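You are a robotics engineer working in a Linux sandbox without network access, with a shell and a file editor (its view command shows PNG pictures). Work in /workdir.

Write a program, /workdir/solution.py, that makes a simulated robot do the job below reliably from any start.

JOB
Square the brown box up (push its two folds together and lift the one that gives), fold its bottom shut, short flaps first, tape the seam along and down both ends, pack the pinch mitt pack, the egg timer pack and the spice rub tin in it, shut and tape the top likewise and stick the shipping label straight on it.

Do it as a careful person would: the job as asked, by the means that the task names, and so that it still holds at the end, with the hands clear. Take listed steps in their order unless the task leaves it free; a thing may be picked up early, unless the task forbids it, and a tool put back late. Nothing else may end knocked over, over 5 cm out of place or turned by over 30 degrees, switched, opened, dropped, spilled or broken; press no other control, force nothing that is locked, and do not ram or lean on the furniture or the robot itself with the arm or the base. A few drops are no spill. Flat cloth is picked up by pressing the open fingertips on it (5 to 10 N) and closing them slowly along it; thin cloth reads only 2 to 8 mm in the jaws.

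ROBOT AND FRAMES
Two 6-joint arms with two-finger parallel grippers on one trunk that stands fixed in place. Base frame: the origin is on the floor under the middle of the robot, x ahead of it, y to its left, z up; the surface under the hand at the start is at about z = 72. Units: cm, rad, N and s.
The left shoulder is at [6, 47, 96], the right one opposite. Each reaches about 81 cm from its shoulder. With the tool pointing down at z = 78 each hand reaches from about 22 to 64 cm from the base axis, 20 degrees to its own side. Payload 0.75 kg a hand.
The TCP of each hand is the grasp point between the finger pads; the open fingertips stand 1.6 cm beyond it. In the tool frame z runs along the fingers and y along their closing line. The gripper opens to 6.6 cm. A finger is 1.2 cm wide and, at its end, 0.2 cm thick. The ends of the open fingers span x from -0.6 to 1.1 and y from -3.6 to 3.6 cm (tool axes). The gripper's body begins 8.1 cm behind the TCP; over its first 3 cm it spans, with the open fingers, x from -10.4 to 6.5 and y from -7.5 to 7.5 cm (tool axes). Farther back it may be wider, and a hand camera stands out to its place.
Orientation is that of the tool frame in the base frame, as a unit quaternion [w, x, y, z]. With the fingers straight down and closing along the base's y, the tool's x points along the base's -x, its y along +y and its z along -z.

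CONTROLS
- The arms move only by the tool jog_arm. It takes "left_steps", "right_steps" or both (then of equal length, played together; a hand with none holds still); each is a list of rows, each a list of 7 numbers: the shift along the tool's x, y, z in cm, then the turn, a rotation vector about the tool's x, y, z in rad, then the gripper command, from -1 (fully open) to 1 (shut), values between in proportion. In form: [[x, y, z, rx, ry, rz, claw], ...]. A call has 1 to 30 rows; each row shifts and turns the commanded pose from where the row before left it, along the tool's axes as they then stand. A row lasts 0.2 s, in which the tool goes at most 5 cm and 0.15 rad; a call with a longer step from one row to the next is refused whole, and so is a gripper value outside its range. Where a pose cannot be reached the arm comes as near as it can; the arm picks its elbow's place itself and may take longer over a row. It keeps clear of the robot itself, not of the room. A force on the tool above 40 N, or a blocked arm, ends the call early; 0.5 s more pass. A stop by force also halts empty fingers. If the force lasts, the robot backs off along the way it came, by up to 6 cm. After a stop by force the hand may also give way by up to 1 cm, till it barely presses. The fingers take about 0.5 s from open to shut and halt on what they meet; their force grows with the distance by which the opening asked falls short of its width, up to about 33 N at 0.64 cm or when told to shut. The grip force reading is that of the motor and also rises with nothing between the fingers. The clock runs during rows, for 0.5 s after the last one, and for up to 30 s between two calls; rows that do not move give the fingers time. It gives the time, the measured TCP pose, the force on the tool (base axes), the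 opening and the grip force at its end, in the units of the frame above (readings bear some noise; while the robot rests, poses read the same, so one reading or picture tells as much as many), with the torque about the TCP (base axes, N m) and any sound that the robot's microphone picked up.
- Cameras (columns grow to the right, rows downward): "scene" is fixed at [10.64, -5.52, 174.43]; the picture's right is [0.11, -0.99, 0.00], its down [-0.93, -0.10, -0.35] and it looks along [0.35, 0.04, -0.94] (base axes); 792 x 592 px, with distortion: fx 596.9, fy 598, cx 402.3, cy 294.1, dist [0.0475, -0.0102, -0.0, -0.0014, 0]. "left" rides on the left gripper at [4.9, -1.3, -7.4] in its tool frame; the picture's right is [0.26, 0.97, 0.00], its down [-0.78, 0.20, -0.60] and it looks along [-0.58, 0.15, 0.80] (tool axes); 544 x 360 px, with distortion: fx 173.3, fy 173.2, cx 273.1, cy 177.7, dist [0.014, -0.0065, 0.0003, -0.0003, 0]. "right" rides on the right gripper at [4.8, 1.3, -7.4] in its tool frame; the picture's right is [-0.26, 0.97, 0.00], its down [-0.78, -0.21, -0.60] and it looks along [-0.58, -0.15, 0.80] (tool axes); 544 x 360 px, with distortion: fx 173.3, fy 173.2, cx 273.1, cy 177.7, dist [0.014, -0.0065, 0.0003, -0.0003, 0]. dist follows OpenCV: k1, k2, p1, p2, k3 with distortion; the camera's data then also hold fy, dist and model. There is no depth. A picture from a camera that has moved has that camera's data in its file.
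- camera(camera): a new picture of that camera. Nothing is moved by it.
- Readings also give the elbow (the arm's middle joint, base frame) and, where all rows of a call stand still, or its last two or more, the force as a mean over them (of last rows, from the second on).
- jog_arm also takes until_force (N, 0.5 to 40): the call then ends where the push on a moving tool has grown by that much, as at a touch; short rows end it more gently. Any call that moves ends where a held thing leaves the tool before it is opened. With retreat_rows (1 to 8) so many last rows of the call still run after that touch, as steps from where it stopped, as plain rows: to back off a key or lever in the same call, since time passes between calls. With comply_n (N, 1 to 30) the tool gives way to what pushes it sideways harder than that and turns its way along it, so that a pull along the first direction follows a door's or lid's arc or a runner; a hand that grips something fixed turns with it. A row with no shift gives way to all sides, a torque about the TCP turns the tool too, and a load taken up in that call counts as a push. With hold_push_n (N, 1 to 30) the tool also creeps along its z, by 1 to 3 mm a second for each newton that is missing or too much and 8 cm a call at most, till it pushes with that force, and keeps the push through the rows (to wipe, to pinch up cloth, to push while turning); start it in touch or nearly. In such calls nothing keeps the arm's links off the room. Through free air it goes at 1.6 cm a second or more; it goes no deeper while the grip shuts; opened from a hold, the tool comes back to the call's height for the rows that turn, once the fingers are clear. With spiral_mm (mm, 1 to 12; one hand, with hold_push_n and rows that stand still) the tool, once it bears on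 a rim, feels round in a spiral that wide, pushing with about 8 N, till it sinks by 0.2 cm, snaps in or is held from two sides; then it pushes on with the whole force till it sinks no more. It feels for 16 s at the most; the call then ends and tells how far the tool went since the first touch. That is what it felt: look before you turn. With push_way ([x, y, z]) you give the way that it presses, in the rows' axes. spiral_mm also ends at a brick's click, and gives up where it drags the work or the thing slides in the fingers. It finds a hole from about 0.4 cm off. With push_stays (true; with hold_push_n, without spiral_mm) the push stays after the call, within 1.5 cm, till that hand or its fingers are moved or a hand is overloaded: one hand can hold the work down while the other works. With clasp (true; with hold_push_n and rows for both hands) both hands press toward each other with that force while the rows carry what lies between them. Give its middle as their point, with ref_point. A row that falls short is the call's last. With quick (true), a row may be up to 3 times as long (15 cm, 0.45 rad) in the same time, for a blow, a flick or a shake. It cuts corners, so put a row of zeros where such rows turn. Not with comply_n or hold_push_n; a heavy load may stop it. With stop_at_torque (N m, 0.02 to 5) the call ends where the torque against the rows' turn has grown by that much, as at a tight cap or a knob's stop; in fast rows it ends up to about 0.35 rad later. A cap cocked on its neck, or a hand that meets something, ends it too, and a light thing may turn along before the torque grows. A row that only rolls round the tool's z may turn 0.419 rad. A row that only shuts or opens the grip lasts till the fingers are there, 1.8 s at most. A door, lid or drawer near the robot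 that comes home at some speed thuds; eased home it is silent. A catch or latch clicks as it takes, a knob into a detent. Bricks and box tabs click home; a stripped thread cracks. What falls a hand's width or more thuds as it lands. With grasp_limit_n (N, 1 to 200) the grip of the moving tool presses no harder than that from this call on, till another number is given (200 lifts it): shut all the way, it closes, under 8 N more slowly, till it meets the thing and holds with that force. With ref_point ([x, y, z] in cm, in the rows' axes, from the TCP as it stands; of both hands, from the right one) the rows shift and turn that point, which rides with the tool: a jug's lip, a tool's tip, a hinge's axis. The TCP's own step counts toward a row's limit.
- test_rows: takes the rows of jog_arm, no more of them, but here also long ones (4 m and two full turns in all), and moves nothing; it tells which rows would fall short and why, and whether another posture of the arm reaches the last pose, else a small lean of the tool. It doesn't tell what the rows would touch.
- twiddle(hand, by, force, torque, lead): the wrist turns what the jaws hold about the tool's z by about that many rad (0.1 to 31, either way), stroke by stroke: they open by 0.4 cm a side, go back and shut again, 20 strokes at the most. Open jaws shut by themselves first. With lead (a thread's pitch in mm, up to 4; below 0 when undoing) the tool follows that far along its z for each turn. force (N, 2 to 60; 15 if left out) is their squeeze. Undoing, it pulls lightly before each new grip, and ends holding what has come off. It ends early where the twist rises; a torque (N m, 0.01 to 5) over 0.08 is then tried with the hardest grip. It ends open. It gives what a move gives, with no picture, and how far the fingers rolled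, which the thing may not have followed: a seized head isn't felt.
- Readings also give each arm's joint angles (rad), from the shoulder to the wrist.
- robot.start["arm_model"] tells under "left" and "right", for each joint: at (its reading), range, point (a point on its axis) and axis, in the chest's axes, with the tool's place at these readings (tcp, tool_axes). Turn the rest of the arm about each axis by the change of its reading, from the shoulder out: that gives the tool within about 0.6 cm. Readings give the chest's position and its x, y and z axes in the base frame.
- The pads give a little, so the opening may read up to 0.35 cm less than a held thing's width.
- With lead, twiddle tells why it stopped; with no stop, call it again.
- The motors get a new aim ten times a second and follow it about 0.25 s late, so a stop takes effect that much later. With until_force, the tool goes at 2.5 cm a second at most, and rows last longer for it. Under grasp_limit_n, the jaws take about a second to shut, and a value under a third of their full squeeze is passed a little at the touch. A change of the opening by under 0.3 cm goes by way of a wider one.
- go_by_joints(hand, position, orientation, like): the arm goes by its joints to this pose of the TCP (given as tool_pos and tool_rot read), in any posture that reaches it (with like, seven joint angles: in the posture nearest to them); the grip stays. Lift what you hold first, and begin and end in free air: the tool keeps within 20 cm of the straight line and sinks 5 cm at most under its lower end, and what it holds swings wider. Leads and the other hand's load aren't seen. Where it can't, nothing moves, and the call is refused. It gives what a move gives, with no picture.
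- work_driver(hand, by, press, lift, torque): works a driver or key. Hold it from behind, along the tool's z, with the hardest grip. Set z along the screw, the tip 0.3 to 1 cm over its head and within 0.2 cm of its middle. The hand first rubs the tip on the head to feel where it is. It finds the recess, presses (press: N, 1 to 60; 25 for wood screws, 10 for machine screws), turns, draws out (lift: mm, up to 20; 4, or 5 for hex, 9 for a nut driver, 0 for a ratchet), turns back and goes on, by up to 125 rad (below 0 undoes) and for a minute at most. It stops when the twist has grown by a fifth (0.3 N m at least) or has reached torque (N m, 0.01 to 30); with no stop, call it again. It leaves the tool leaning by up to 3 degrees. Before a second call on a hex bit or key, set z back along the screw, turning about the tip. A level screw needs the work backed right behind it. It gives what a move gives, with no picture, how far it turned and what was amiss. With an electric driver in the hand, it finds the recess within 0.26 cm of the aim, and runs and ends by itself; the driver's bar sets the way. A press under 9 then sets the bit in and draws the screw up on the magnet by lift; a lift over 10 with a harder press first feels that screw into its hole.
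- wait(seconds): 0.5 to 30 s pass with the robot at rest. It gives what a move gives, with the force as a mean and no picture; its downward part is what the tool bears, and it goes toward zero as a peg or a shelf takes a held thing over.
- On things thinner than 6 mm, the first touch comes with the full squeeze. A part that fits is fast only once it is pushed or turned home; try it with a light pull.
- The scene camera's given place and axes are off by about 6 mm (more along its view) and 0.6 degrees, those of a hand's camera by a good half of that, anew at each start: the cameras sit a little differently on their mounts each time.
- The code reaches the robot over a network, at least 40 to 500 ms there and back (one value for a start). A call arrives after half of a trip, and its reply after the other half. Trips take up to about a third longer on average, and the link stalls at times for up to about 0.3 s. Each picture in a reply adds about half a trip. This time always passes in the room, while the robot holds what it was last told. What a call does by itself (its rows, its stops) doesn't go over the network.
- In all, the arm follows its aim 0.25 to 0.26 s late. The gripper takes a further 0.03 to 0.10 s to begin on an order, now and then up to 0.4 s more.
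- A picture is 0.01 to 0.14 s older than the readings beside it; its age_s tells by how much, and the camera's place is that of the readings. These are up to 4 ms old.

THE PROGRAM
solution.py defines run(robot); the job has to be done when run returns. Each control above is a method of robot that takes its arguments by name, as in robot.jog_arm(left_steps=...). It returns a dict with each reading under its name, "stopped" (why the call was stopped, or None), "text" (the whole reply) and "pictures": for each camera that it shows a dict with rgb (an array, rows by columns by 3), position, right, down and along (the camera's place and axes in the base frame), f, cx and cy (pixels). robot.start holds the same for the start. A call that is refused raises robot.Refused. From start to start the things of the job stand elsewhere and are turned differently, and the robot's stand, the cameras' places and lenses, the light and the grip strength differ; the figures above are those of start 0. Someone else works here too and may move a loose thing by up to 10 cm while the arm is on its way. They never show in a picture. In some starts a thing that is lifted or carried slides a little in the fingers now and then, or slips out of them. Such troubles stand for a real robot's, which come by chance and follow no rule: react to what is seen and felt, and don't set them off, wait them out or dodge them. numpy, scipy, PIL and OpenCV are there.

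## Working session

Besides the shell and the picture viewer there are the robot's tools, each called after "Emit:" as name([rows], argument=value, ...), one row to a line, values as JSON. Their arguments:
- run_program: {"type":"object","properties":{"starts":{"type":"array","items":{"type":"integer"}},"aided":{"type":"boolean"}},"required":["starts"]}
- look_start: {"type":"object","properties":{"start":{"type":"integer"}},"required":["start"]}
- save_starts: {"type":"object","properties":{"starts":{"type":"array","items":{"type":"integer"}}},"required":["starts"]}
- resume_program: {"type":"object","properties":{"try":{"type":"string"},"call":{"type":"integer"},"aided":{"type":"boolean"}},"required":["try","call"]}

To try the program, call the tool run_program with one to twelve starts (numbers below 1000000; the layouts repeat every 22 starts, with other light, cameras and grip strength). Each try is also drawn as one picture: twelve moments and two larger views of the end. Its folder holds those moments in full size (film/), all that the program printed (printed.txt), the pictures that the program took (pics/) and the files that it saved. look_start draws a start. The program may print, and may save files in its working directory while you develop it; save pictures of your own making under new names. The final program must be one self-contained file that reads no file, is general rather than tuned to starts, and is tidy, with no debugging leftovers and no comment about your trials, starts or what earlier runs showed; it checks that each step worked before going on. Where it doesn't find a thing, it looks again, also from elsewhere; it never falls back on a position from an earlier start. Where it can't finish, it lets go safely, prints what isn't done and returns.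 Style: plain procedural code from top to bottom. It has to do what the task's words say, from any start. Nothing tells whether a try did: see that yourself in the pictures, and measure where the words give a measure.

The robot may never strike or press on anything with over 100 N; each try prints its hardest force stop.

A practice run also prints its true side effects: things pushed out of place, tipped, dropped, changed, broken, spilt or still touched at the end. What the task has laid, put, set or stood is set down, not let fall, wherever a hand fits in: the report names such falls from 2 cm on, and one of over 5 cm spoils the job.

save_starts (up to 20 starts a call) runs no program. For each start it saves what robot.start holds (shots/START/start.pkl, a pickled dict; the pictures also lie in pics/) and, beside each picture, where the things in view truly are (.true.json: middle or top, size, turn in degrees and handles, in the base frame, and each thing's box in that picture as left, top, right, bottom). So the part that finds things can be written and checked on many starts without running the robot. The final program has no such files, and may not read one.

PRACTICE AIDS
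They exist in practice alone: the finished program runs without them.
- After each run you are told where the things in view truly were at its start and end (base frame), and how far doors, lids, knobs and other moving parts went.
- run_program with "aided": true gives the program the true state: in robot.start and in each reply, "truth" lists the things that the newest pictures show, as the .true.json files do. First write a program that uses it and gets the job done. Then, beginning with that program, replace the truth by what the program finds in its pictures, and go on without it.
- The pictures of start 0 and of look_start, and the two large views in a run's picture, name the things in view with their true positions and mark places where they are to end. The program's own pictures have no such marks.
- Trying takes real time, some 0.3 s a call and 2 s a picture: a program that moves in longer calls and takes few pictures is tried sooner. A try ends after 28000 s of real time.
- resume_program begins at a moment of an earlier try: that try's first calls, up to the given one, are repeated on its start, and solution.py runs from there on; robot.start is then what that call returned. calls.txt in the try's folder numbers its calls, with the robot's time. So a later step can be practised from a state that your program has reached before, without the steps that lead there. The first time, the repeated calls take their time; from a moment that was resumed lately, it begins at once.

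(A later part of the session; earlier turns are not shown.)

```bash
cd /workdir && ls && wc -l src/*
```

```text
__pycache__
dev
pics
runs
shots
solution.py
src
start0
view
  152 src/10_geo.py
  238 src/20_move.py
  141 src/25_plan.py
  158 src/30_see.py
   88 src/40_flat.py
   33 src/45_survey.py
  115 src/55_box.py
  162 src/60_gun.py
  101 src/65_pack.py
 1188 total
```

```bash
cd /workdir && cat src/10_geo.py src/20_move.py
```

```text
import cv2
import numpy as np
from scipy.optimize import least_squares
from scipy.spatial.transform import Rotation

HANDS = ('left', 'right')
TABLE = 72.0
UP = np.array([0.0, 0.0, 1.0])
S = {}  # the robot, its last readings, where each hand is aimed, and what has been measured


class Trouble(Exception):
    """A step that could not be done."""


# ---------------------------------------------------------------- geometry

def V(*values):
    return np.array(values, float)


def unit(v):
    v = np.asarray(v, float)
    return v / np.linalg.norm(v)


def cosd(degrees):
    return np.cos(np.radians(degrees))


def sind(degrees):
    return np.sin(np.radians(degrees))


def wrap(angle):
    return (angle + np.pi) % (2 * np.pi) - np.pi


def rot(vector):
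    return cv2.Rodrigues(np.asarray(vector, float))[0]


def rotvec(R):
    return Rotation.from_matrix(R).as_rotvec()


def turn(axis, degrees):
    return rot(unit(axis) * np.radians(degrees))


def rz(a):
    c, s = np.cos(a), np.sin(a)
    return np.array([[c, -s, 0], [s, c, 0], [0, 0, 1]])


def ry(a):
    c, s = np.cos(a), np.sin(a)
    return np.array([[c, 0, s], [0, 1, 0], [-s, 0, c]])


def frame(z, y):
    """Tool axes with the fingers along z, closing as nearly as can be along y."""
    z = unit(z)
    y = unit(y - z * np.dot(y, z))
    return np.column_stack([np.cross(y, z), y, z])


def leaning(toward, degrees):
    """The direction straight down, tilted toward a level direction."""
    return -UP * cosd(degrees) + unit(toward) * sind(degrees)


def at_tip(point, R, y=0.0):
    """The tool pose that puts the fingertips (or the one at this tool y) at a point."""
    return point - R @ V(0.25, y, 1.6), R


def shifted(tool, by):
    return tool[0] + by, tool[1]


# ---------------------------------------------------------------- arm kinematics

SIDE = {'left': -1.0, 'right': 1.0}
UPPER, FORE, HAND, CRANK = 30.59, 30.0, 19.97, 0.1974
Q_LOW = V(-3.0, -1.75, 0.15, -3.0, -1.78, -3.0)
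Q_HIGH = V(3.0, 1.18, 3.0, 3.0, 2.14, 3.0)
STIFFNESS = V(60, 280, 320, 80, 300, 9)  # N m per rad


def shoulder(hand):
    return V(6, -47 * SIDE[hand], 96)


def arm_points(hand, q):
    """Elbow, wrist, TCP and tool axes at these joint angles."""
    s = SIDE[hand]
    waist = rz(s * q[0])
    elbow = shoulder(hand) + waist @ ry(q[1] + CRANK)[:, 2] * UPPER
    forearm = waist @ ry(q[1] + q[2])
    wrist = elbow + forearm[:, 2] * FORE
    R = forearm @ rz(s * q[3]) @ ry(q[4]) @ rz(s * q[5])
    return elbow, wrist, wrist + R[:, 2] * HAND, R


def forward(hand, q):
    return arm_points(hand, q)[2:]


def postures(hand, p, R):
    """Both elbow-up sets of joint angles for a tool pose; none if it is out of reach."""
    s = SIDE[hand]
    w = p - R[:, 2] * HAND - shoulder(hand)
    d = np.linalg.norm(w)
    if not 5 < d < UPPER + FORE - 0.02:
        return []
    heading, lean = np.arctan2(w[1], w[0]), np.arctan2(np.hypot(w[0], w[1]), w[2])
    a = np.arccos((UPPER ** 2 + d * d - FORE ** 2) / (2 * UPPER * d))
    b = np.arccos((FORE ** 2 + d * d - UPPER ** 2) / (2 * FORE * d))
    M = (rz(heading) @ ry(lean + b)).T @ R
    bend = np.arccos(np.clip(M[2, 2], -1, 1))
    u, v = np.arctan2(M[1, 2], M[0, 2]), np.arctan2(M[2, 1], -M[2, 0])
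    return [V(s * heading, lean - a - CRANK, a + b + CRANK, s * wrap(u + flip), sign * bend, s * wrap(v + flip))
            for flip, sign in ((0, 1), (np.pi, -1))]


def nearest_posture(hand, p, R, near):
    found = [near + wrap(q - near) for q in postures(hand, p, R)]
    return min(found, key=lambda q: np.abs(q - near).sum()) if found else None


def allowed(q, margin=0.0):
    return q is not None and bool((q > Q_LOW + margin).all() and (q < Q_HIGH - margin).all())


def true_pose(hand, q, error=None):
    """Where the tool really is at these joint readings. The error: joint offsets, shift, turn, camera mount."""
    error = S['error'][hand] if error is None else error
    p, R = forward(hand, q + error[:6])
    return p + error[6:9], rot(error[9:12]) @ R


def joints_for(hand, tool, near=None):
    """The joint readings that really put the tool at a pose: those next to near, or else all allowed ones."""
    error = S['error'][hand]
    p, R = tool[0] - error[6:9], rot(-error[9:12]) @ tool[1]
    if near is None:
        return [q - error[:6] for q in postures(hand, p, R) if allowed(q - error[:6])]
    q = nearest_posture(hand, p, R, near + error[:6])
    return None if q is None else q - error[:6]


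# ---------------------------------------------------------------- motion

def begin(robot):
    S.update(robot=robot, reading=robot.start, grip={}, aim={}, sent={}, held={}, weight={},
             drift={hand: np.zeros(6) for hand in HANDS}, bias={hand: np.zeros(6) for hand in HANDS},
             error={hand: np.zeros(18) for hand in HANDS},
             room={'table': [block((60, 0, TABLE - 10), (200, 300, 20))], 'bench': [block((0, 0, 73), (39, 130, 21))],
                   'leaflet': [block((76, -20, 85), (30, 70, 28))]})
    for hand in HANDS:
        take_stock(hand)
        S['grip'][hand] = 6.6


def read_pose(hand):
    w, x, y, z = S['reading'][hand + '_tool_rot']
    return V(*S['reading'][hand + '_tool_pos']), Rotation.from_quat([x, y, z, w]).as_matrix()


def joints(hand):
    """The measured joint angles, refined by the finer reading of the tool's pose."""
    q = np.delete(S['reading'][hand + '_joint angles'], 2)
    fine = nearest_posture(hand, *read_pose(hand), q)
    return fine if fine is not None and np.abs(fine - q).max() < 0.03 else q


def pose(hand):
    return true_pose(hand, joints(hand))


def aim(hand):
    return true_pose(hand, S['aim'][hand])


def tip(hand, y=0.0):
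    p, R = pose(hand)
    return p + R @ V(0.25, y, 1.6)


def gap(hand):
    return S['reading'][hand + '_finger_gap']


def force(hand):
    return V(*S['reading'].get(hand + '_mean force', S['reading'][hand + '_ft_force']))


def between(a, b, share):
    return a[0] + (b[0] - a[0]) * share, a[1] @ rot(rotvec(a[1].T @ b[1]) * share)


def follow(hand, tools, q):
    """Joint angles along a run of tool poses, or None where the arm cannot keep to it."""
    path = []
    for tool in tools:
        new = joints_for(hand, tool, q)
        if not allowed(new) or np.abs(new - q).max() > 0.9:
            return None
        path.append(new)
        q = new
    return path


def straight(start, ways, step, twist):
    """Rows along straight lines through each hand's waypoints; the hands pass their waypoints together."""
    rows, last = {hand: [] for hand in ways}, dict(start)
    for i in range(max(len(way) for way in ways.values())):
        goal = {hand: way[min(i, len(way) - 1)] for hand, way in ways.items()}
        n = max(max(np.linalg.norm(goal[h][0] - last[h][0]) / step,
                    np.linalg.norm(rotvec(last[h][1].T @ goal[h][1])) / twist) for h in ways)
        n = max(1, int(np.ceil(n - 1e-6)))
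        for hand in ways:
            rows[hand] += [between(last[hand], goal[hand], k / n) for k in range(1, n + 1)]
        last = goal
    return rows


def give(hand, q, point, push):
    """How far the joints give way when a point (in tool axes) pushes with this force."""
    def place(q):
        p, R = forward(hand, q)
        return p + R @ point

    return V(*[(place(q + 1e-3 * e) - place(q)) @ push for e in np.eye(6)]) * 10 / STIFFNESS


def pressing(hand, tool, point, push):
    """The pose to aim at so that the tool rests at a pose while a point of it pushes with this force."""
    q = joints_for(hand, tool, S['aim'][hand])
    if q is None:
        raise Trouble('a place is out of the %s hand\'s reach' % hand)
    return true_pose(hand, q + give(hand, q, tool[1].T @ (point - tool[0]), push))


def order_for(hand, q, drift):
    """The pose to command so that the soft joints come to rest at q, against their weight and friction."""
    def energy(q):
        elbow, wrist, p = arm_points(hand, q)[:3]
        return (0.43 * elbow[2] + 0.24 * wrist[2] + 0.26 * p[2]) / 30

    sag = V(0, 1, 0.88, 1, 1, 0) * V(*[energy(q) - energy(q + 1e-3 * e) for e in np.eye(6)]) / 1e-3
    friction = V(0.1, 0.14 + 0.62 * abs(sag[1]), 0.38, 0.15, 0.16, 0.12)
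    load = give(hand, q, *S['weight'][hand]) if hand in S['weight'] else 0
    return forward(hand, q + S['bias'][hand] + load + np.radians(friction * drift - sag))


def take_stock(hand):
    """Takes the hand, which must touch nothing, to be aimed where it is."""
    S['aim'][hand], S['bias'][hand] = joints(hand), np.zeros(6)
    S['sent'][hand] = order_for(hand, S['aim'][hand], S['drift'][hand])


def orders_along(hand, path):
    """The poses to command along a joint path, and the way that each joint last moved."""
    orders, last, drift = [], S['aim'][hand], S['drift'][hand]
    for q in path:
        drift = np.clip(drift + (q - last) / 0.002, -1, 1)
        orders.append((order_for(hand, q, drift), drift))
        last = q
    return orders


def play(paths, rest=1, **options):
    """Runs joint paths as rows of jog_arm. Returns why it stopped early, or None."""
    count = max(len(path) for path in paths.values()) + rest
    paths = {hand: list(path) + [path[-1]] * (count - len(path)) for hand, path in paths.items()}
    orders = {hand: orders_along(hand, path) for hand, path in paths.items()}
    plan, last = [], S['sent']
    for i in range(count):
        goal = {hand: orders[hand][i][0] for hand in paths}
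        parts = straight(last, {hand: [goal[hand]] for hand in paths}, 4.95, 0.149)
        plan += [(i, dict(zip(parts, part))) for part in zip(*parts.values())]
        last = goal
    size = int(np.ceil(len(plan) / np.ceil(len(plan) / 30)))
    for first in range(0, len(plan), size):
        part, rows = plan[first:first + size], {}
        lines = {hand: [S['sent'][hand]] + [goal[hand] for _, goal in part] for hand in paths}
        for hand, line in lines.items():
            claw = float(np.clip(1 - S['grip'][hand] / 3.3, -1, 1))
            rows[hand + '_steps'] = [[*map(float, R0.T @ (p - p0)), *map(float, rotvec(R0.T @ R)), claw]
                                     for (p0, R0), (p, R) in zip(line, line[1:])]
        S['reading'] = S['robot'].jog_arm(**rows, **options)
        stopped = S['reading']['stopped']
        if 'out of reach' in S['reading']['text']:
            stopped = stopped or 'fell short'
        for hand, line in lines.items():
            if stopped:
                S['drift'][hand] = np.zeros(6)
                take_stock(hand)
            else:
                S['sent'][hand], S['drift'][hand] = line[-1], orders[hand][part[-1][0]][1]
                S['aim'][hand] = nearest_posture(hand, *forward(hand, paths[hand][part[-1][0]]), joints(hand))
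        if stopped:
            return stopped
    return None


def move(left=None, right=None, step=3.0, twist=0.12, grips=None, rest=1, **options):
    """Moves one hand or both along straight lines to a tool pose, or through a list of them."""
    S['grip'].update(grips or {})
    ways = {hand: way if isinstance(way, list) else [way]
            for hand, way in (('left', left), ('right', right)) if way is not None}
    for hand in grips or {}:
        ways.setdefault(hand, [aim(hand)])
    rows = straight({hand: aim(hand) for hand in ways}, ways, step, twist)
    paths = {hand: follow(hand, rows[hand], S['aim'][hand]) for hand in ways}
    for hand in ways:
        if paths[hand] is None:
            raise Trouble('the %s hand cannot follow its way' % hand)
    return play(paths, rest, **options)


def set_grip(hand, opening, rest=3, **options):
    S['grip'][hand] = opening
    return play({hand: [S['aim'][hand]]}, rest, **options)


def joint_line(hand, start, goal):
    """Evenly spaced joint angles from start to goal, no row longer than jog_arm takes."""
    fine = [forward(hand, start + (goal - start) * k / 12) for k in range(13)]
    need = max(max(np.linalg.norm(b[0] - a[0]) / 4.2, np.linalg.norm(rotvec(a[1].T @ b[1])) / 0.135)
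               for a, b in zip(fine, fine[1:]))
    n = int(max(12 * need, np.abs(goal - start).max() / 0.2)) + 1
    return [start + (goal - start) * k / n for k in range(1, n + 1)]


def run_joints(hand, path):
    """Runs one hand's joint path; a stretch where the wrist is nearly straight is left to go_by_joints."""
    bends = np.abs([q[4] for q in path])
    straight_wrist = np.flatnonzero(bends < 0.3)
    if not len(straight_wrist):
        return play({hand: path})
    first = straight_wrist[0]
    last = min([i for i in range(first, len(path)) if bends[i] >= 0.3] + [len(path) - 1])
    stopped = play({hand: path[:first] or [S['aim'][hand]]}, rest=0)
    if stopped:
        return stopped
    (p, R), drift = orders_along(hand, path[first:last + 1])[-1]
    S['reading'] = S['robot'].go_by_joints(hand=hand, position=p.tolist(), like=np.insert(path[last], 2, 0).tolist(),
                                           orientation=np.roll(Rotation.from_matrix(R).as_quat(), 1).tolist())
    S['aim'][hand], S['sent'][hand], S['drift'][hand] = path[last], (p, R), drift
    if S['reading']['stopped']:
        take_stock(hand)
        return S['reading']['stopped']
    return run_joints(hand, path[last + 1:]) if path[last + 1:] else None


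def settle(*hands, within=0.2, tries=2):
    """Takes up what is left of the lag of hands that touch nothing."""
    goals = {hand: aim(hand) for hand in hands}
    for _ in range(tries):
        off = [hand for hand, (p, R) in goals.items()
               if np.linalg.norm(p - pose(hand)[0]) > within or np.linalg.norm(rotvec(R @ pose(hand)[1].T)) > 0.015]
        for hand in off:
            take_stock(hand)
        if not off or move(**{hand: goals[hand] for hand in off}, step=1.5):
            return


def bear_up(*hands, gain=0.8, reach=3.3):
    """Commands each hand farther on by what its load has held it back, up to a reach that limits the force."""
    for hand in hands:
        q = S['aim'][hand]
        bias = S['bias'][hand] + gain * (q - joints(hand))
        arm = np.linalg.norm((aim(hand)[0] - shoulder(hand))[:2])
        most = V(reach / arm, 0.0, 0.0, 0.02, 0.0, 0.02)
        S['bias'][hand] = np.clip(bias, -most, most)


def relax(*hands):
    for hand in hands:
        S['bias'][hand] = np.zeros(6)


def touch(hand, by, newtons=6.0, step=0.4):
    """Shifts a hand slowly until it meets something. Tells whether it did."""
    return move(**{hand: shifted(aim(hand), by)}, step=step, until_force=newtons) is not None
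```

```bash
cd /workdir && cat src/25_plan.py src/30_see.py src/40_flat.py src/45_survey.py
```

```text
# ---------------------------------------------------------------- keeping clear of things

def hand_points(hand, opening):
    """Points on the outside of the gripper, in tool axes."""
    half = opening / 2
    one_side = [(-0.4, half, 1.6), (0.9, half, 1.6), (-1.3, half + 1.1, -2), (2.0, half + 1.1, -2),
                (-2.3, half + 2.2, -5.5), (3.3, half + 2.2, -5.5), (-2.3, half, -5.5), (3.3, half, -5.5),
                (-2, 7.5, -8.1), (2, 7.5, -8.1), (-2, 7.5, -11), (2, 7.5, -11), (-2, 3.7, -8.1), (2, 3.7, -8.1),
                (4.5, 3, -10.5), (-10.4, 2.2, -11.8), (-8.5, 2.2, -10), (-6, 2.2, -12), (-7.5, 2.2, -15.5),
                (3, 3, -15), (-3, 3, -15), (3, 3.5, -21), (-3, 3.5, -21)]
    lens = [(x, SIDE[hand] * y, z) for x, y, z in ((6.5, 1.3, -8), (5, 1.3, -6.9), (5.5, 2.6, -8), (5.5, 0, -8))]
    return np.vstack([one_side, V(*one_side) * V(1, -1, 1), lens])


def arm_cloud(hand, q, opening=None):
    """Points on the gripper, on what it holds and under the forearm."""
    elbow, wrist = arm_points(hand, q)[:2]
    p, R = true_pose(hand, q)
    points = hand_points(hand, S['grip'][hand] if opening is None else opening)
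    points = np.vstack([points, S['held'].get(hand, np.zeros((0, 3)))])
    return np.vstack([points @ R.T + p, [elbow + (wrist - elbow) * t - 3.5 * UP for t in (0.3, 0.55, 0.8)]])


def block(middle, size, R=np.eye(3)):
    return V(*middle), R, V(*size) / 2


def clearance(points, blocks):
    """The least distance of any point from any block; below zero where one is inside."""
    least = np.inf
    for middle, R, half in blocks:
        d = np.abs((points - middle) @ R) - half
        least = min(least, (np.linalg.norm(np.maximum(d, 0), axis=1) + np.minimum(d.max(1), 0)).min())
    return least


def room(without=()):
    return [one for name, blocks in S['room'].items() if name not in without for one in blocks]


def other_arm(hand):
    """Blocks around the other hand and its forearm."""
    other = HANDS[hand == 'left']
    elbow, wrist, p, R = arm_points(other, S['aim'][other])
    blocks = [block(p + R @ V(0.3, 0, -3), (5, S['grip'][other] + 4, 9), R), block(p + R @ V(1.5, 0, -9.5), (9, 15, 4), R),
              block(p + R @ V(-3.5, 0, -13), (14, 6, 6), R), block(p + R @ V(0, 0, -19), (7, 7, 8), R),
              block((elbow + wrist) / 2, (7, 7, 30), frame(wrist - elbow, np.cross(UP, wrist - elbow)))]
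    if other in S['held']:
        low, high = S['held'][other].min(0), S['held'][other].max(0)
        blocks.append(block(p + R @ (low + high) / 2, high - low, R))
    return blocks


def path_clearance(hand, path, blocks):
    return clearance(np.vstack([arm_cloud(hand, q) for q in path]), blocks)


def pointing(hand, p, target, roll=0.0):
    """Joint angles that put the tool at p, pointing at a target, with this angle of the last joint."""
    z = unit(target - p)
    for q in sorted(postures(hand, p, frame(z, V(0.3, 1, 0.1))), key=lambda q: abs(q[3])):
        q[5] = roll
        if allowed(q, 0.1):
            return q
    return None


def raised(hand, q, by):
    p, R = true_pose(hand, q)
    back = unit((shoulder(hand) - p) * V(1, 1, 0))
    for draw in (0, 0.5, 1):
        up = joints_for(hand, (p + (UP + draw * back) * by, R), q)
        if allowed(up):
            return up
    return q


def ease(hand, way, blocks=(), opening=None):
    """How easily an arm follows a list of tool poses (below 0: not at all), and from which joint angles."""
    rows = [way[0]] + straight({hand: way[0]}, {hand: way}, 3.0, 0.12)[hand]
    best = (-np.inf, None)
    for q in joints_for(hand, way[0]):
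        path = follow(hand, rows, q)
        if path is not None:
            path = np.array(path)
            spare = np.minimum(path - Q_LOW, Q_HIGH - path).min(0)
            score = min(1, np.abs(path[:, 4]).min() / 0.45, spare.min() / 0.2, (path[:, 2].min() - CRANK) / 0.4)
            if blocks:
                score = min(score, clearance(np.vstack([arm_cloud(hand, q, opening) for q in path]), blocks) / 2)
            best = max(best, (score - 0.02 * np.abs(path[:, 3]).mean(), q), key=lambda entry: entry[0])
    return best


def choose(hand, way_for, options, without=(), opening=None):
    """The option whose way the arm follows best, earlier ones preferred, and the joint angles to begin from."""
    best, blocks = (0, None, None), room(without)
    for option in options:
        score, q = ease(hand, way_for(option), blocks, opening)
        if score > best[0] + (0.05 if best[2] is not None else 0):
            best = score, option, q
        if score > 0.9:
            break
    note('   choose', hand, best[:2])
    if best[2] is None:
        raise Trouble('the %s hand has no way to do the next step' % hand)
    return best[1:]


def travel(hand, goal, opening=None, without=(), margin=2.5):
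    """Takes a hand through free air to a tool pose or to joint angles, by the joints and clear of things."""
    if opening is not None:
        S['grip'][hand] = opening
    start, blocks = S['aim'][hand], room(without) + other_arm(hand)
    goals = joints_for(hand, goal) if isinstance(goal, tuple) else [goal]
    if not goals:
        raise Trouble('a place is out of the %s hand\'s reach' % hand)
    end = min(goals, key=lambda q: np.abs(q - start).sum() + abs(q[3]))
    need = min(margin, path_clearance(hand, [start], blocks) - 0.3, path_clearance(hand, [end], blocks) - 0.3)
    routes = [[]] + [[raised(hand, start, by), raised(hand, end, by)] for by in (5, 10, 18)]
    for x, y, z in ((32, 22, 106), (30, 36, 108)):
        p = V(x, -y * SIDE[hand], z)
        via = pointing(hand, p, p - UP, (start[5] + end[5]) / 2)
        routes += [[via], [raised(hand, start, 10), via, raised(hand, end, 10)]]
    best = (-np.inf, None)
    for route in routes:
        stops = [start] + route + [end]
        path = [q for a, b in zip(stops, stops[1:]) for q in joint_line(hand, a, b)]
        best = max(best, (path_clearance(hand, path, blocks), path), key=lambda entry: entry[0])
        if best[0] >= need:
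            break
    if best[0] < min(need, 0.5) - 0.7:
        raise Trouble('the %s hand finds no free way' % hand)
    if run_joints(hand, best[1]) and run_joints(hand, joint_line(hand, S['aim'][hand], end)):
        raise Trouble('the %s hand was stopped on its way' % hand)


def park(hand):
    p = V(30, -34 * SIDE[hand], 104)
    travel(hand, pointing(hand, p, p - UP))


# ---------------------------------------------------------------- cameras

FINGER_PARTS = (((0.1, 0, 1.7), (1.5, 0.3, 1.7), (3.0, 0, -4.3), (2.9, 1.6, -4.3), (-1.4, 0, -5.5), (-0.5, 0, -6.6)),
                ((3.6, 0, -5.0), (3.3, 2.2, -4.5), (3.4, 2.4, -6.0), (3.0, 0, -6.7), (-0.5, 0, -6.7), (2.8, 2.0, -6.9)))


def project(cam, points):
    d = np.asarray(points, float) - cam['position']
    z = np.maximum(d @ cam['along'], 0.05)
    x, y = np.clip(d @ cam['right'] / z, -6, 6), np.clip(d @ cam['down'] / z, -6, 6)
    k1, k2, p1, p2 = cam['dist'][:4]
    r2 = np.minimum(x * x + y * y, 3.8)
    radial = 1 + k1 * r2 + k2 * r2 * r2
    return np.stack([cam['cx'] + cam['f'] * (x * radial + 2 * p1 * x * y + p2 * (r2 + 2 * x * x)),
                     cam['cy'] + cam['fy'] * (y * radial + p1 * (r2 + 2 * y * y) + 2 * p2 * x * y)], -1)


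def rays(cam, pixels):
    K = np.array([[cam['f'], 0, cam['cx']], [0, cam['fy'], cam['cy']], [0, 0, 1.0]])
    flat = cv2.undistortPoints(np.asarray(pixels, float).reshape(-1, 1, 2), K, V(*cam['dist'])).reshape(-1, 2)
    return flat[:, :1] * cam['right'] + flat[:, 1:] * cam['down'] + cam['along']


def on_plane(cam, pixels, point, normal=UP):
    d = rays(cam, pixels)
    return cam['position'] + d * ((point - cam['position']) @ normal / (d @ normal))[:, None]


def sample(image, pixels):
    pixels = np.asarray(pixels, np.float32)
    if pixels.ndim == 2:
        return sample(image, pixels[None])[0]
    return cv2.remap(image, pixels[..., 0], pixels[..., 1], cv2.INTER_LINEAR)


def nudged(cam, by):
    """The camera shifted by by[:3] and turned by by[3:] about its pivot (for a hand, the TCP)."""
    R = rot(by[3:6])
    return dict(cam, position=cam['pivot'] + by[:3] + R @ (cam['position'] - cam['pivot']),
                right=R @ cam['right'], down=R @ cam['down'], along=R @ cam['along'])


def hand_error(hand, q, error):
    """The shift and turn from a hand camera's given pose to its real one."""
    (p0, R0), (p, R) = forward(hand, q), true_pose(hand, q, error)
    return np.r_[p + R @ error[12:15] - p0, rotvec(R @ rot(error[15:18]) @ R0.T)]


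def prepared(name, picture):
    """A picture with its colour planes, what the fingers leave free of it, and its corrected camera."""
    cam = {key: picture[key] for key in ('rgb', 'position', 'right', 'down', 'along', 'f', 'fy', 'cx', 'cy', 'dist')}
    cam['soft'] = cv2.GaussianBlur(picture['rgb'].astype(np.float32), (0, 0), 0.7)
    cam['hsv'] = cv2.cvtColor(cam['soft'] / 255, cv2.COLOR_RGB2HSV)
    free = np.ones(cam['rgb'].shape[:2], np.uint8)
    if name == 'scene':
        cam['pivot'], correction = cam['position'], S.get('scene error', np.zeros(6))
    else:
        p, R = read_pose(name)
        for side in (-1, 1):
            for part in FINGER_PARTS:
                corners = (V(*part) + V(0, gap(name) / 2, 0)) * V(1, side, 1) @ R.T + p
                cv2.fillConvexPoly(free, cv2.convexHull(project(cam, corners).astype(np.int32)), 0)
        cam.update(pivot=p, joints=joints(name))
        correction = hand_error(name, cam['joints'], S['error'][name])
    cam['free'] = cv2.erode(free, np.ones((7, 7), np.uint8), borderValue=0).astype(np.float32)
    return dict(nudged(cam, correction), name=name, given=cam, pivot=cam['pivot'] + correction[:3])


def look(name):
    return prepared(name, S['robot'].camera(camera=name)['pictures'][name])


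def coloured(cam, hue, saturation, value):
    """The mask of pixels within these ranges; the hue's may pass through 0 degrees."""
    h, s, v = np.moveaxis(cam['hsv'], -1, 0)
    return (((h - hue[0]) % 360 <= (hue[1] - hue[0]) % 360) & (s >= saturation[0]) & (s <= saturation[1])
            & (v >= value[0]) & (v <= value[1])).astype(np.float32)


def card_mask(cam, darkest=0.35):
    return coloured(cam, (22, 50), (0.22, 0.62), (darkest, 1))


def uncovered(cam):
    """The mask of pixels that show no dark part of the robot."""
    dark = ((cam['hsv'][..., 1] < 0.25) & (cam['hsv'][..., 2] < 0.42)).astype(np.uint8)
    dark = cv2.dilate(cv2.morphologyEx(dark, cv2.MORPH_OPEN, np.ones((7, 7), np.uint8)), np.ones((5, 5), np.uint8))
    return cam['free'] * (1 - dark)


def edge_points(edges, spacing=0.6):
    """Points along edges (start, end, outward direction), with each one's tangent and outward direction."""
    rows = []
    for a, b, outward in edges:
        a, b = V(*a), V(*b)
        n = max(2, int(np.linalg.norm(b - a) / spacing))
        rows += [(a + (b - a) * t, unit(b - a), V(*outward)) for t in (np.arange(n) + 0.5) / n]
    return np.array(rows).transpose(1, 0, 2)


def find_edges(cam, points, tangents, outward, reach, inside, free):
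    """Beside each projected point, the nearest strong edge that has the right colour on its inner side."""
    centre = project(cam, points)
    along = project(cam, points + 0.1 * tangents) - centre
    normal = np.stack([along[:, 1], -along[:, 0]], 1) / (np.linalg.norm(along, axis=1)[:, None] + 1e-9)
    normal *= np.sign(((project(cam, points + 0.1 * outward) - centre) * normal).sum(1) + 1e-9)[:, None]
    offsets = np.linspace(-reach, reach, int(min(8 * reach, 80)) + 1)
    line = centre[:, None] + offsets[None, :, None] * normal[:, None]
    step = 0.7 * normal[:, None]
    strength = np.linalg.norm(sample(cam['soft'], line + step) - sample(cam['soft'], line - step), axis=2)
    score = np.minimum(strength, 54 + 0.1 * strength) * np.exp(-0.5 * (offsets / reach) ** 2)
    score *= sample(inside, line - 2.5 * normal[:, None]) * sample(free, line)
    best = score.argmax(1)
    return line[np.arange(len(best)), best], normal, score.max(1) > 12, sample(free, centre) > 0.5


def fit_edges(cams, shape, start, spread, inside, reaches, slack=(0.25, 0.006)):
    """Fits a shape's numbers, and a small error of each camera, to the edges in the pictures.

    shape(numbers) gives edge points, tangents and outward directions, and a function that tells which of
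    them a camera can see. Returns the numbers, the cameras' errors, the count and the share of the
    visible points that lie on an edge, and the information matrix.
    """
    n = len(start)
    x0 = np.r_[start, np.zeros(6 * len(cams))]
    weight = 1 / np.r_[spread, np.tile(np.repeat(slack, 3), len(cams))]
    masks, x = [(inside(cam), uncovered(cam)) for cam in cams], x0.copy()

    def posed(x):
        return [nudged(cam, x[n + 6 * i:n + 6 * i + 6]) for i, cam in enumerate(cams)]

    for reach in reaches:
        points, tangents, outward, seen_by = shape(x[:n])
        found, visible = [], 0
        for cam, mask in zip(posed(x), masks):
            target, normal, good, free = find_edges(cam, points, tangents, outward, reach, *mask)
            seen = seen_by(cam) & ((points - cam['position']) @ cam['along'] > 2)
            found.append((good & seen, target[good & seen], normal[good & seen]))
            visible += (seen & free).sum()

        def misses(x):
            points = shape(x[:n])[0]
            return np.concatenate([((project(cam, points[use]) - target) * normal).sum(1)
                                   for cam, (use, target, normal) in zip(posed(x), found)])

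        scale = max(0.5, reach / 4)
        miss = misses(x)
        J = np.column_stack([(misses(x + 1e-4 * e) - miss) / 1e-4 for e in np.eye(len(x))])
        dx = np.zeros(len(x))
        for _ in range(8):
            w = 1 / (1 + ((miss + J @ dx) / scale) ** 2) / (2 * scale) ** 2
            information = J.T @ (J * w[:, None]) + np.diag(weight ** 2)
            dx = -np.linalg.solve(information, J.T @ (w * miss) + weight ** 2 * (x - x0))
        x = x + dx
    hits = int((np.abs(misses(x)) < 1.0).sum())
    return x[:n], x[n:].reshape(-1, 6), hits, hits / max(visible, 1), information


# ---------------------------------------------------------------- the flat box, and measuring the arms against it

def flat_edges():
    """The edges of the flat box's upper layer: x from the lower long wall's middle toward the right fold."""
    edges = []
    for s in (1, -1):
        for a, b, outward in (((-11.6, 12.8), (3.6, 12.8), (0, 1)), ((4.4, 13.15), (27.6, 13.15), (0, 1)),
                              ((-11.7, 5.5), (-11.7, 12.6), (-1, 0)), ((27.7, 5.5), (27.7, 13), (1, 0)),
                              ((3.72, 5.5), (3.72, 12.6), (1, 0)), ((4.28, 5.5), (4.28, 12.6), (-1, 0))):
            ends = [(x, y * s, np.interp(x, (-12, 4), (0.78, 1.3))) for x, y in (a, b)]
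            edges.append((*ends, (outward[0], outward[1] * s, 0)))
    return edge_points(edges)


FLAT = flat_edges()


def flat_shape(place):
    points, tangents, outward = FLAT @ rz(place[2]).T
    return points + V(place[0], place[1], TABLE), tangents, outward, lambda cam: np.ones(len(points), bool)


def search_flat(cam):
    """The place (x, y, heading) where a card-coloured rectangle of the flat box's size shows best."""
    colour, free = card_mask(cam, 0.45), uncovered(cam)
    vote = np.where(free > 0, 2 * colour - 1, 0).astype(np.float32)
    kernel = np.full((32, 46), -1.0, np.float32)
    kernel[3:-3, 3:-3] = 0.5
    u, v = np.meshgrid(np.arange(-55, 56.0), np.arange(-45, 46.0))
    best = (-np.inf, None)
    for heading in np.radians(np.arange(-135, -44, 3)):
        grid = np.stack([u, v, 0 * u], -1) @ rz(heading).T + V(40, -20, TABLE + 1)
        score = cv2.matchTemplate(sample(vote, project(cam, grid)), kernel, cv2.TM_CCORR)
        i, j = np.unravel_index(score.argmax(), score.shape)
        middle = (grid[i + 15, j + 22] + grid[i + 16, j + 23]) / 2 - 8 * rz(heading)[:, 0]
        best = max(best, (score[i, j], (middle[0], middle[1], heading)), key=lambda entry: entry[0])
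    return V(*best[1])


def camera_against_flat(cam, place):
    """How a camera's given pose has to be shifted and turned to see the flat box at this place."""
    hand, best = cam['name'] != 'scene', None
    for reaches in ((8, 5, 3, 2, 2), (18, 12, 8, 5, 3, 2, 2), (32, 24, 16, 10, 6, 3, 2, 2)):
        _, errors, hits, share, information = fit_edges([cam], lambda _: flat_shape(place), [], [], card_mask,
                                                        reaches, (1.5, 0.06) if hand else (1.5, 0.015))
        if best is None or hits > best[0]:
            best = hits, share, nudged(cam, errors[0]), information
        if share > 0.85:
            break
    hits, share, real, information = best
    if hits < 70 or share < 0.6:
        return None
    given = cam['given']
    R = sum(np.outer(real[k], given[k]) for k in ('right', 'down', 'along'))
    shift = real['position'] - given['pivot'] - R @ (given['position'] - given['pivot'])
    floor = np.diag(np.repeat((0.15, 0.004) if hand else (0.03, 0.0005), 3) ** 2)
    weight = np.linalg.cholesky(np.linalg.inv(np.linalg.inv(information) + floor)).T
    return dict(name=cam['name'], joints=given.get('joints'), pivot=given['pivot'], place=place,
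                shift=shift, turn=R, weight=weight)


ERROR_SPREAD = np.r_[np.radians([0.8, 0.8, 1.2, 2.5, 0.8, 1.8]), [0.6] * 3, [0.018] * 3, [0.2] * 3, [0.005] * 3]


def calibrate(views, place):
    """Finds the box's place and the errors of both arms and the scene camera that agree with all views."""
    spread = np.r_[[20, 20, 1], ERROR_SPREAD, ERROR_SPREAD, [0.5] * 3, [0.008] * 3]
    start = np.r_[place, np.zeros(42)]

    def misses(x):
        out = [(x - start) / spread]
        for view in views:
            R = rz(x[2] - view['place'][2])
            pivot = R @ (view['pivot'] + view['shift'] - V(*view['place'][:2], 0)) + V(x[0], x[1], 0)
            if view['name'] == 'scene':
                model = x[39:]
            else:
                model = hand_error(view['name'], view['joints'], x[3:21] if view['name'] == 'left' else x[21:39])
            miss = view['weight'] @ np.r_[pivot - view['pivot'] - model[:3], rotvec(R @ view['turn']) - model[3:]]
            out.append(miss / (1 + miss @ miss / 40) ** 0.25)
        return np.concatenate(out)

    guess = np.r_[place, S['error']['left'], S['error']['right'], S.get('scene error', np.zeros(6))]
    x = least_squares(misses, guess, x_scale=spread, max_nfev=12).x
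    S['error'], S['scene error'] = {'left': x[3:21], 'right': x[21:39]}, x[39:]
    return x[:3]


VIEWS = {'right': (((-4, -6, 24), 0.3), ((0, -22, 18), 0.0), ((-2, -18, 18), 1.6), ((-13, -6, 20), 1.7),
                   ((-2, 6, 22), 0.2), ((-4, -2, 22), -1.4)),
         'left': (((-6, 18, 24), 0.3), ((2, 26, 17), 0.0), ((0, 24, 18), 1.6), ((-12, 20, 20), 1.5),
                  ((-10, 14, 18), -1.4), ((2, 28, 26), -1.2))}


def survey():
    """Finds the flat box and looks at it from several postures of each arm, which tells the arms' errors."""
    scene = prepared('scene', S['robot'].start['pictures']['scene'])
    place = fit_edges([scene], flat_shape, search_flat(scene), (3, 3, 0.1), card_mask, (12, 8, 5, 3, 2))[0]
    views = [view for view in [camera_against_flat(scene, place)] if view]
    S['pictures'] = [scene]
    for hand in HANDS:
        park(HANDS[hand == 'left'])
        for offset, roll in VIEWS[hand]:
            middle = V(place[0], place[1], TABLE) + 8 * rz(place[2])[:, 0]
            p = middle + offset
            p[0] = np.clip(p[0], 28, 44)
            for _ in range(8):
                q = pointing(hand, p, middle, roll)
                if q is not None and q[2] > 0.6:
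                    break
                p = p + 3 * unit((shoulder(hand) - p) * V(0.3, 1, 0))
            travel(hand, q)
            S['pictures'].append(look(hand))
            view = camera_against_flat(S['pictures'][-1], place)
            if view:
                views.append(view)
                place = calibrate(views, place)
    S['flat'] = place
    return views
```

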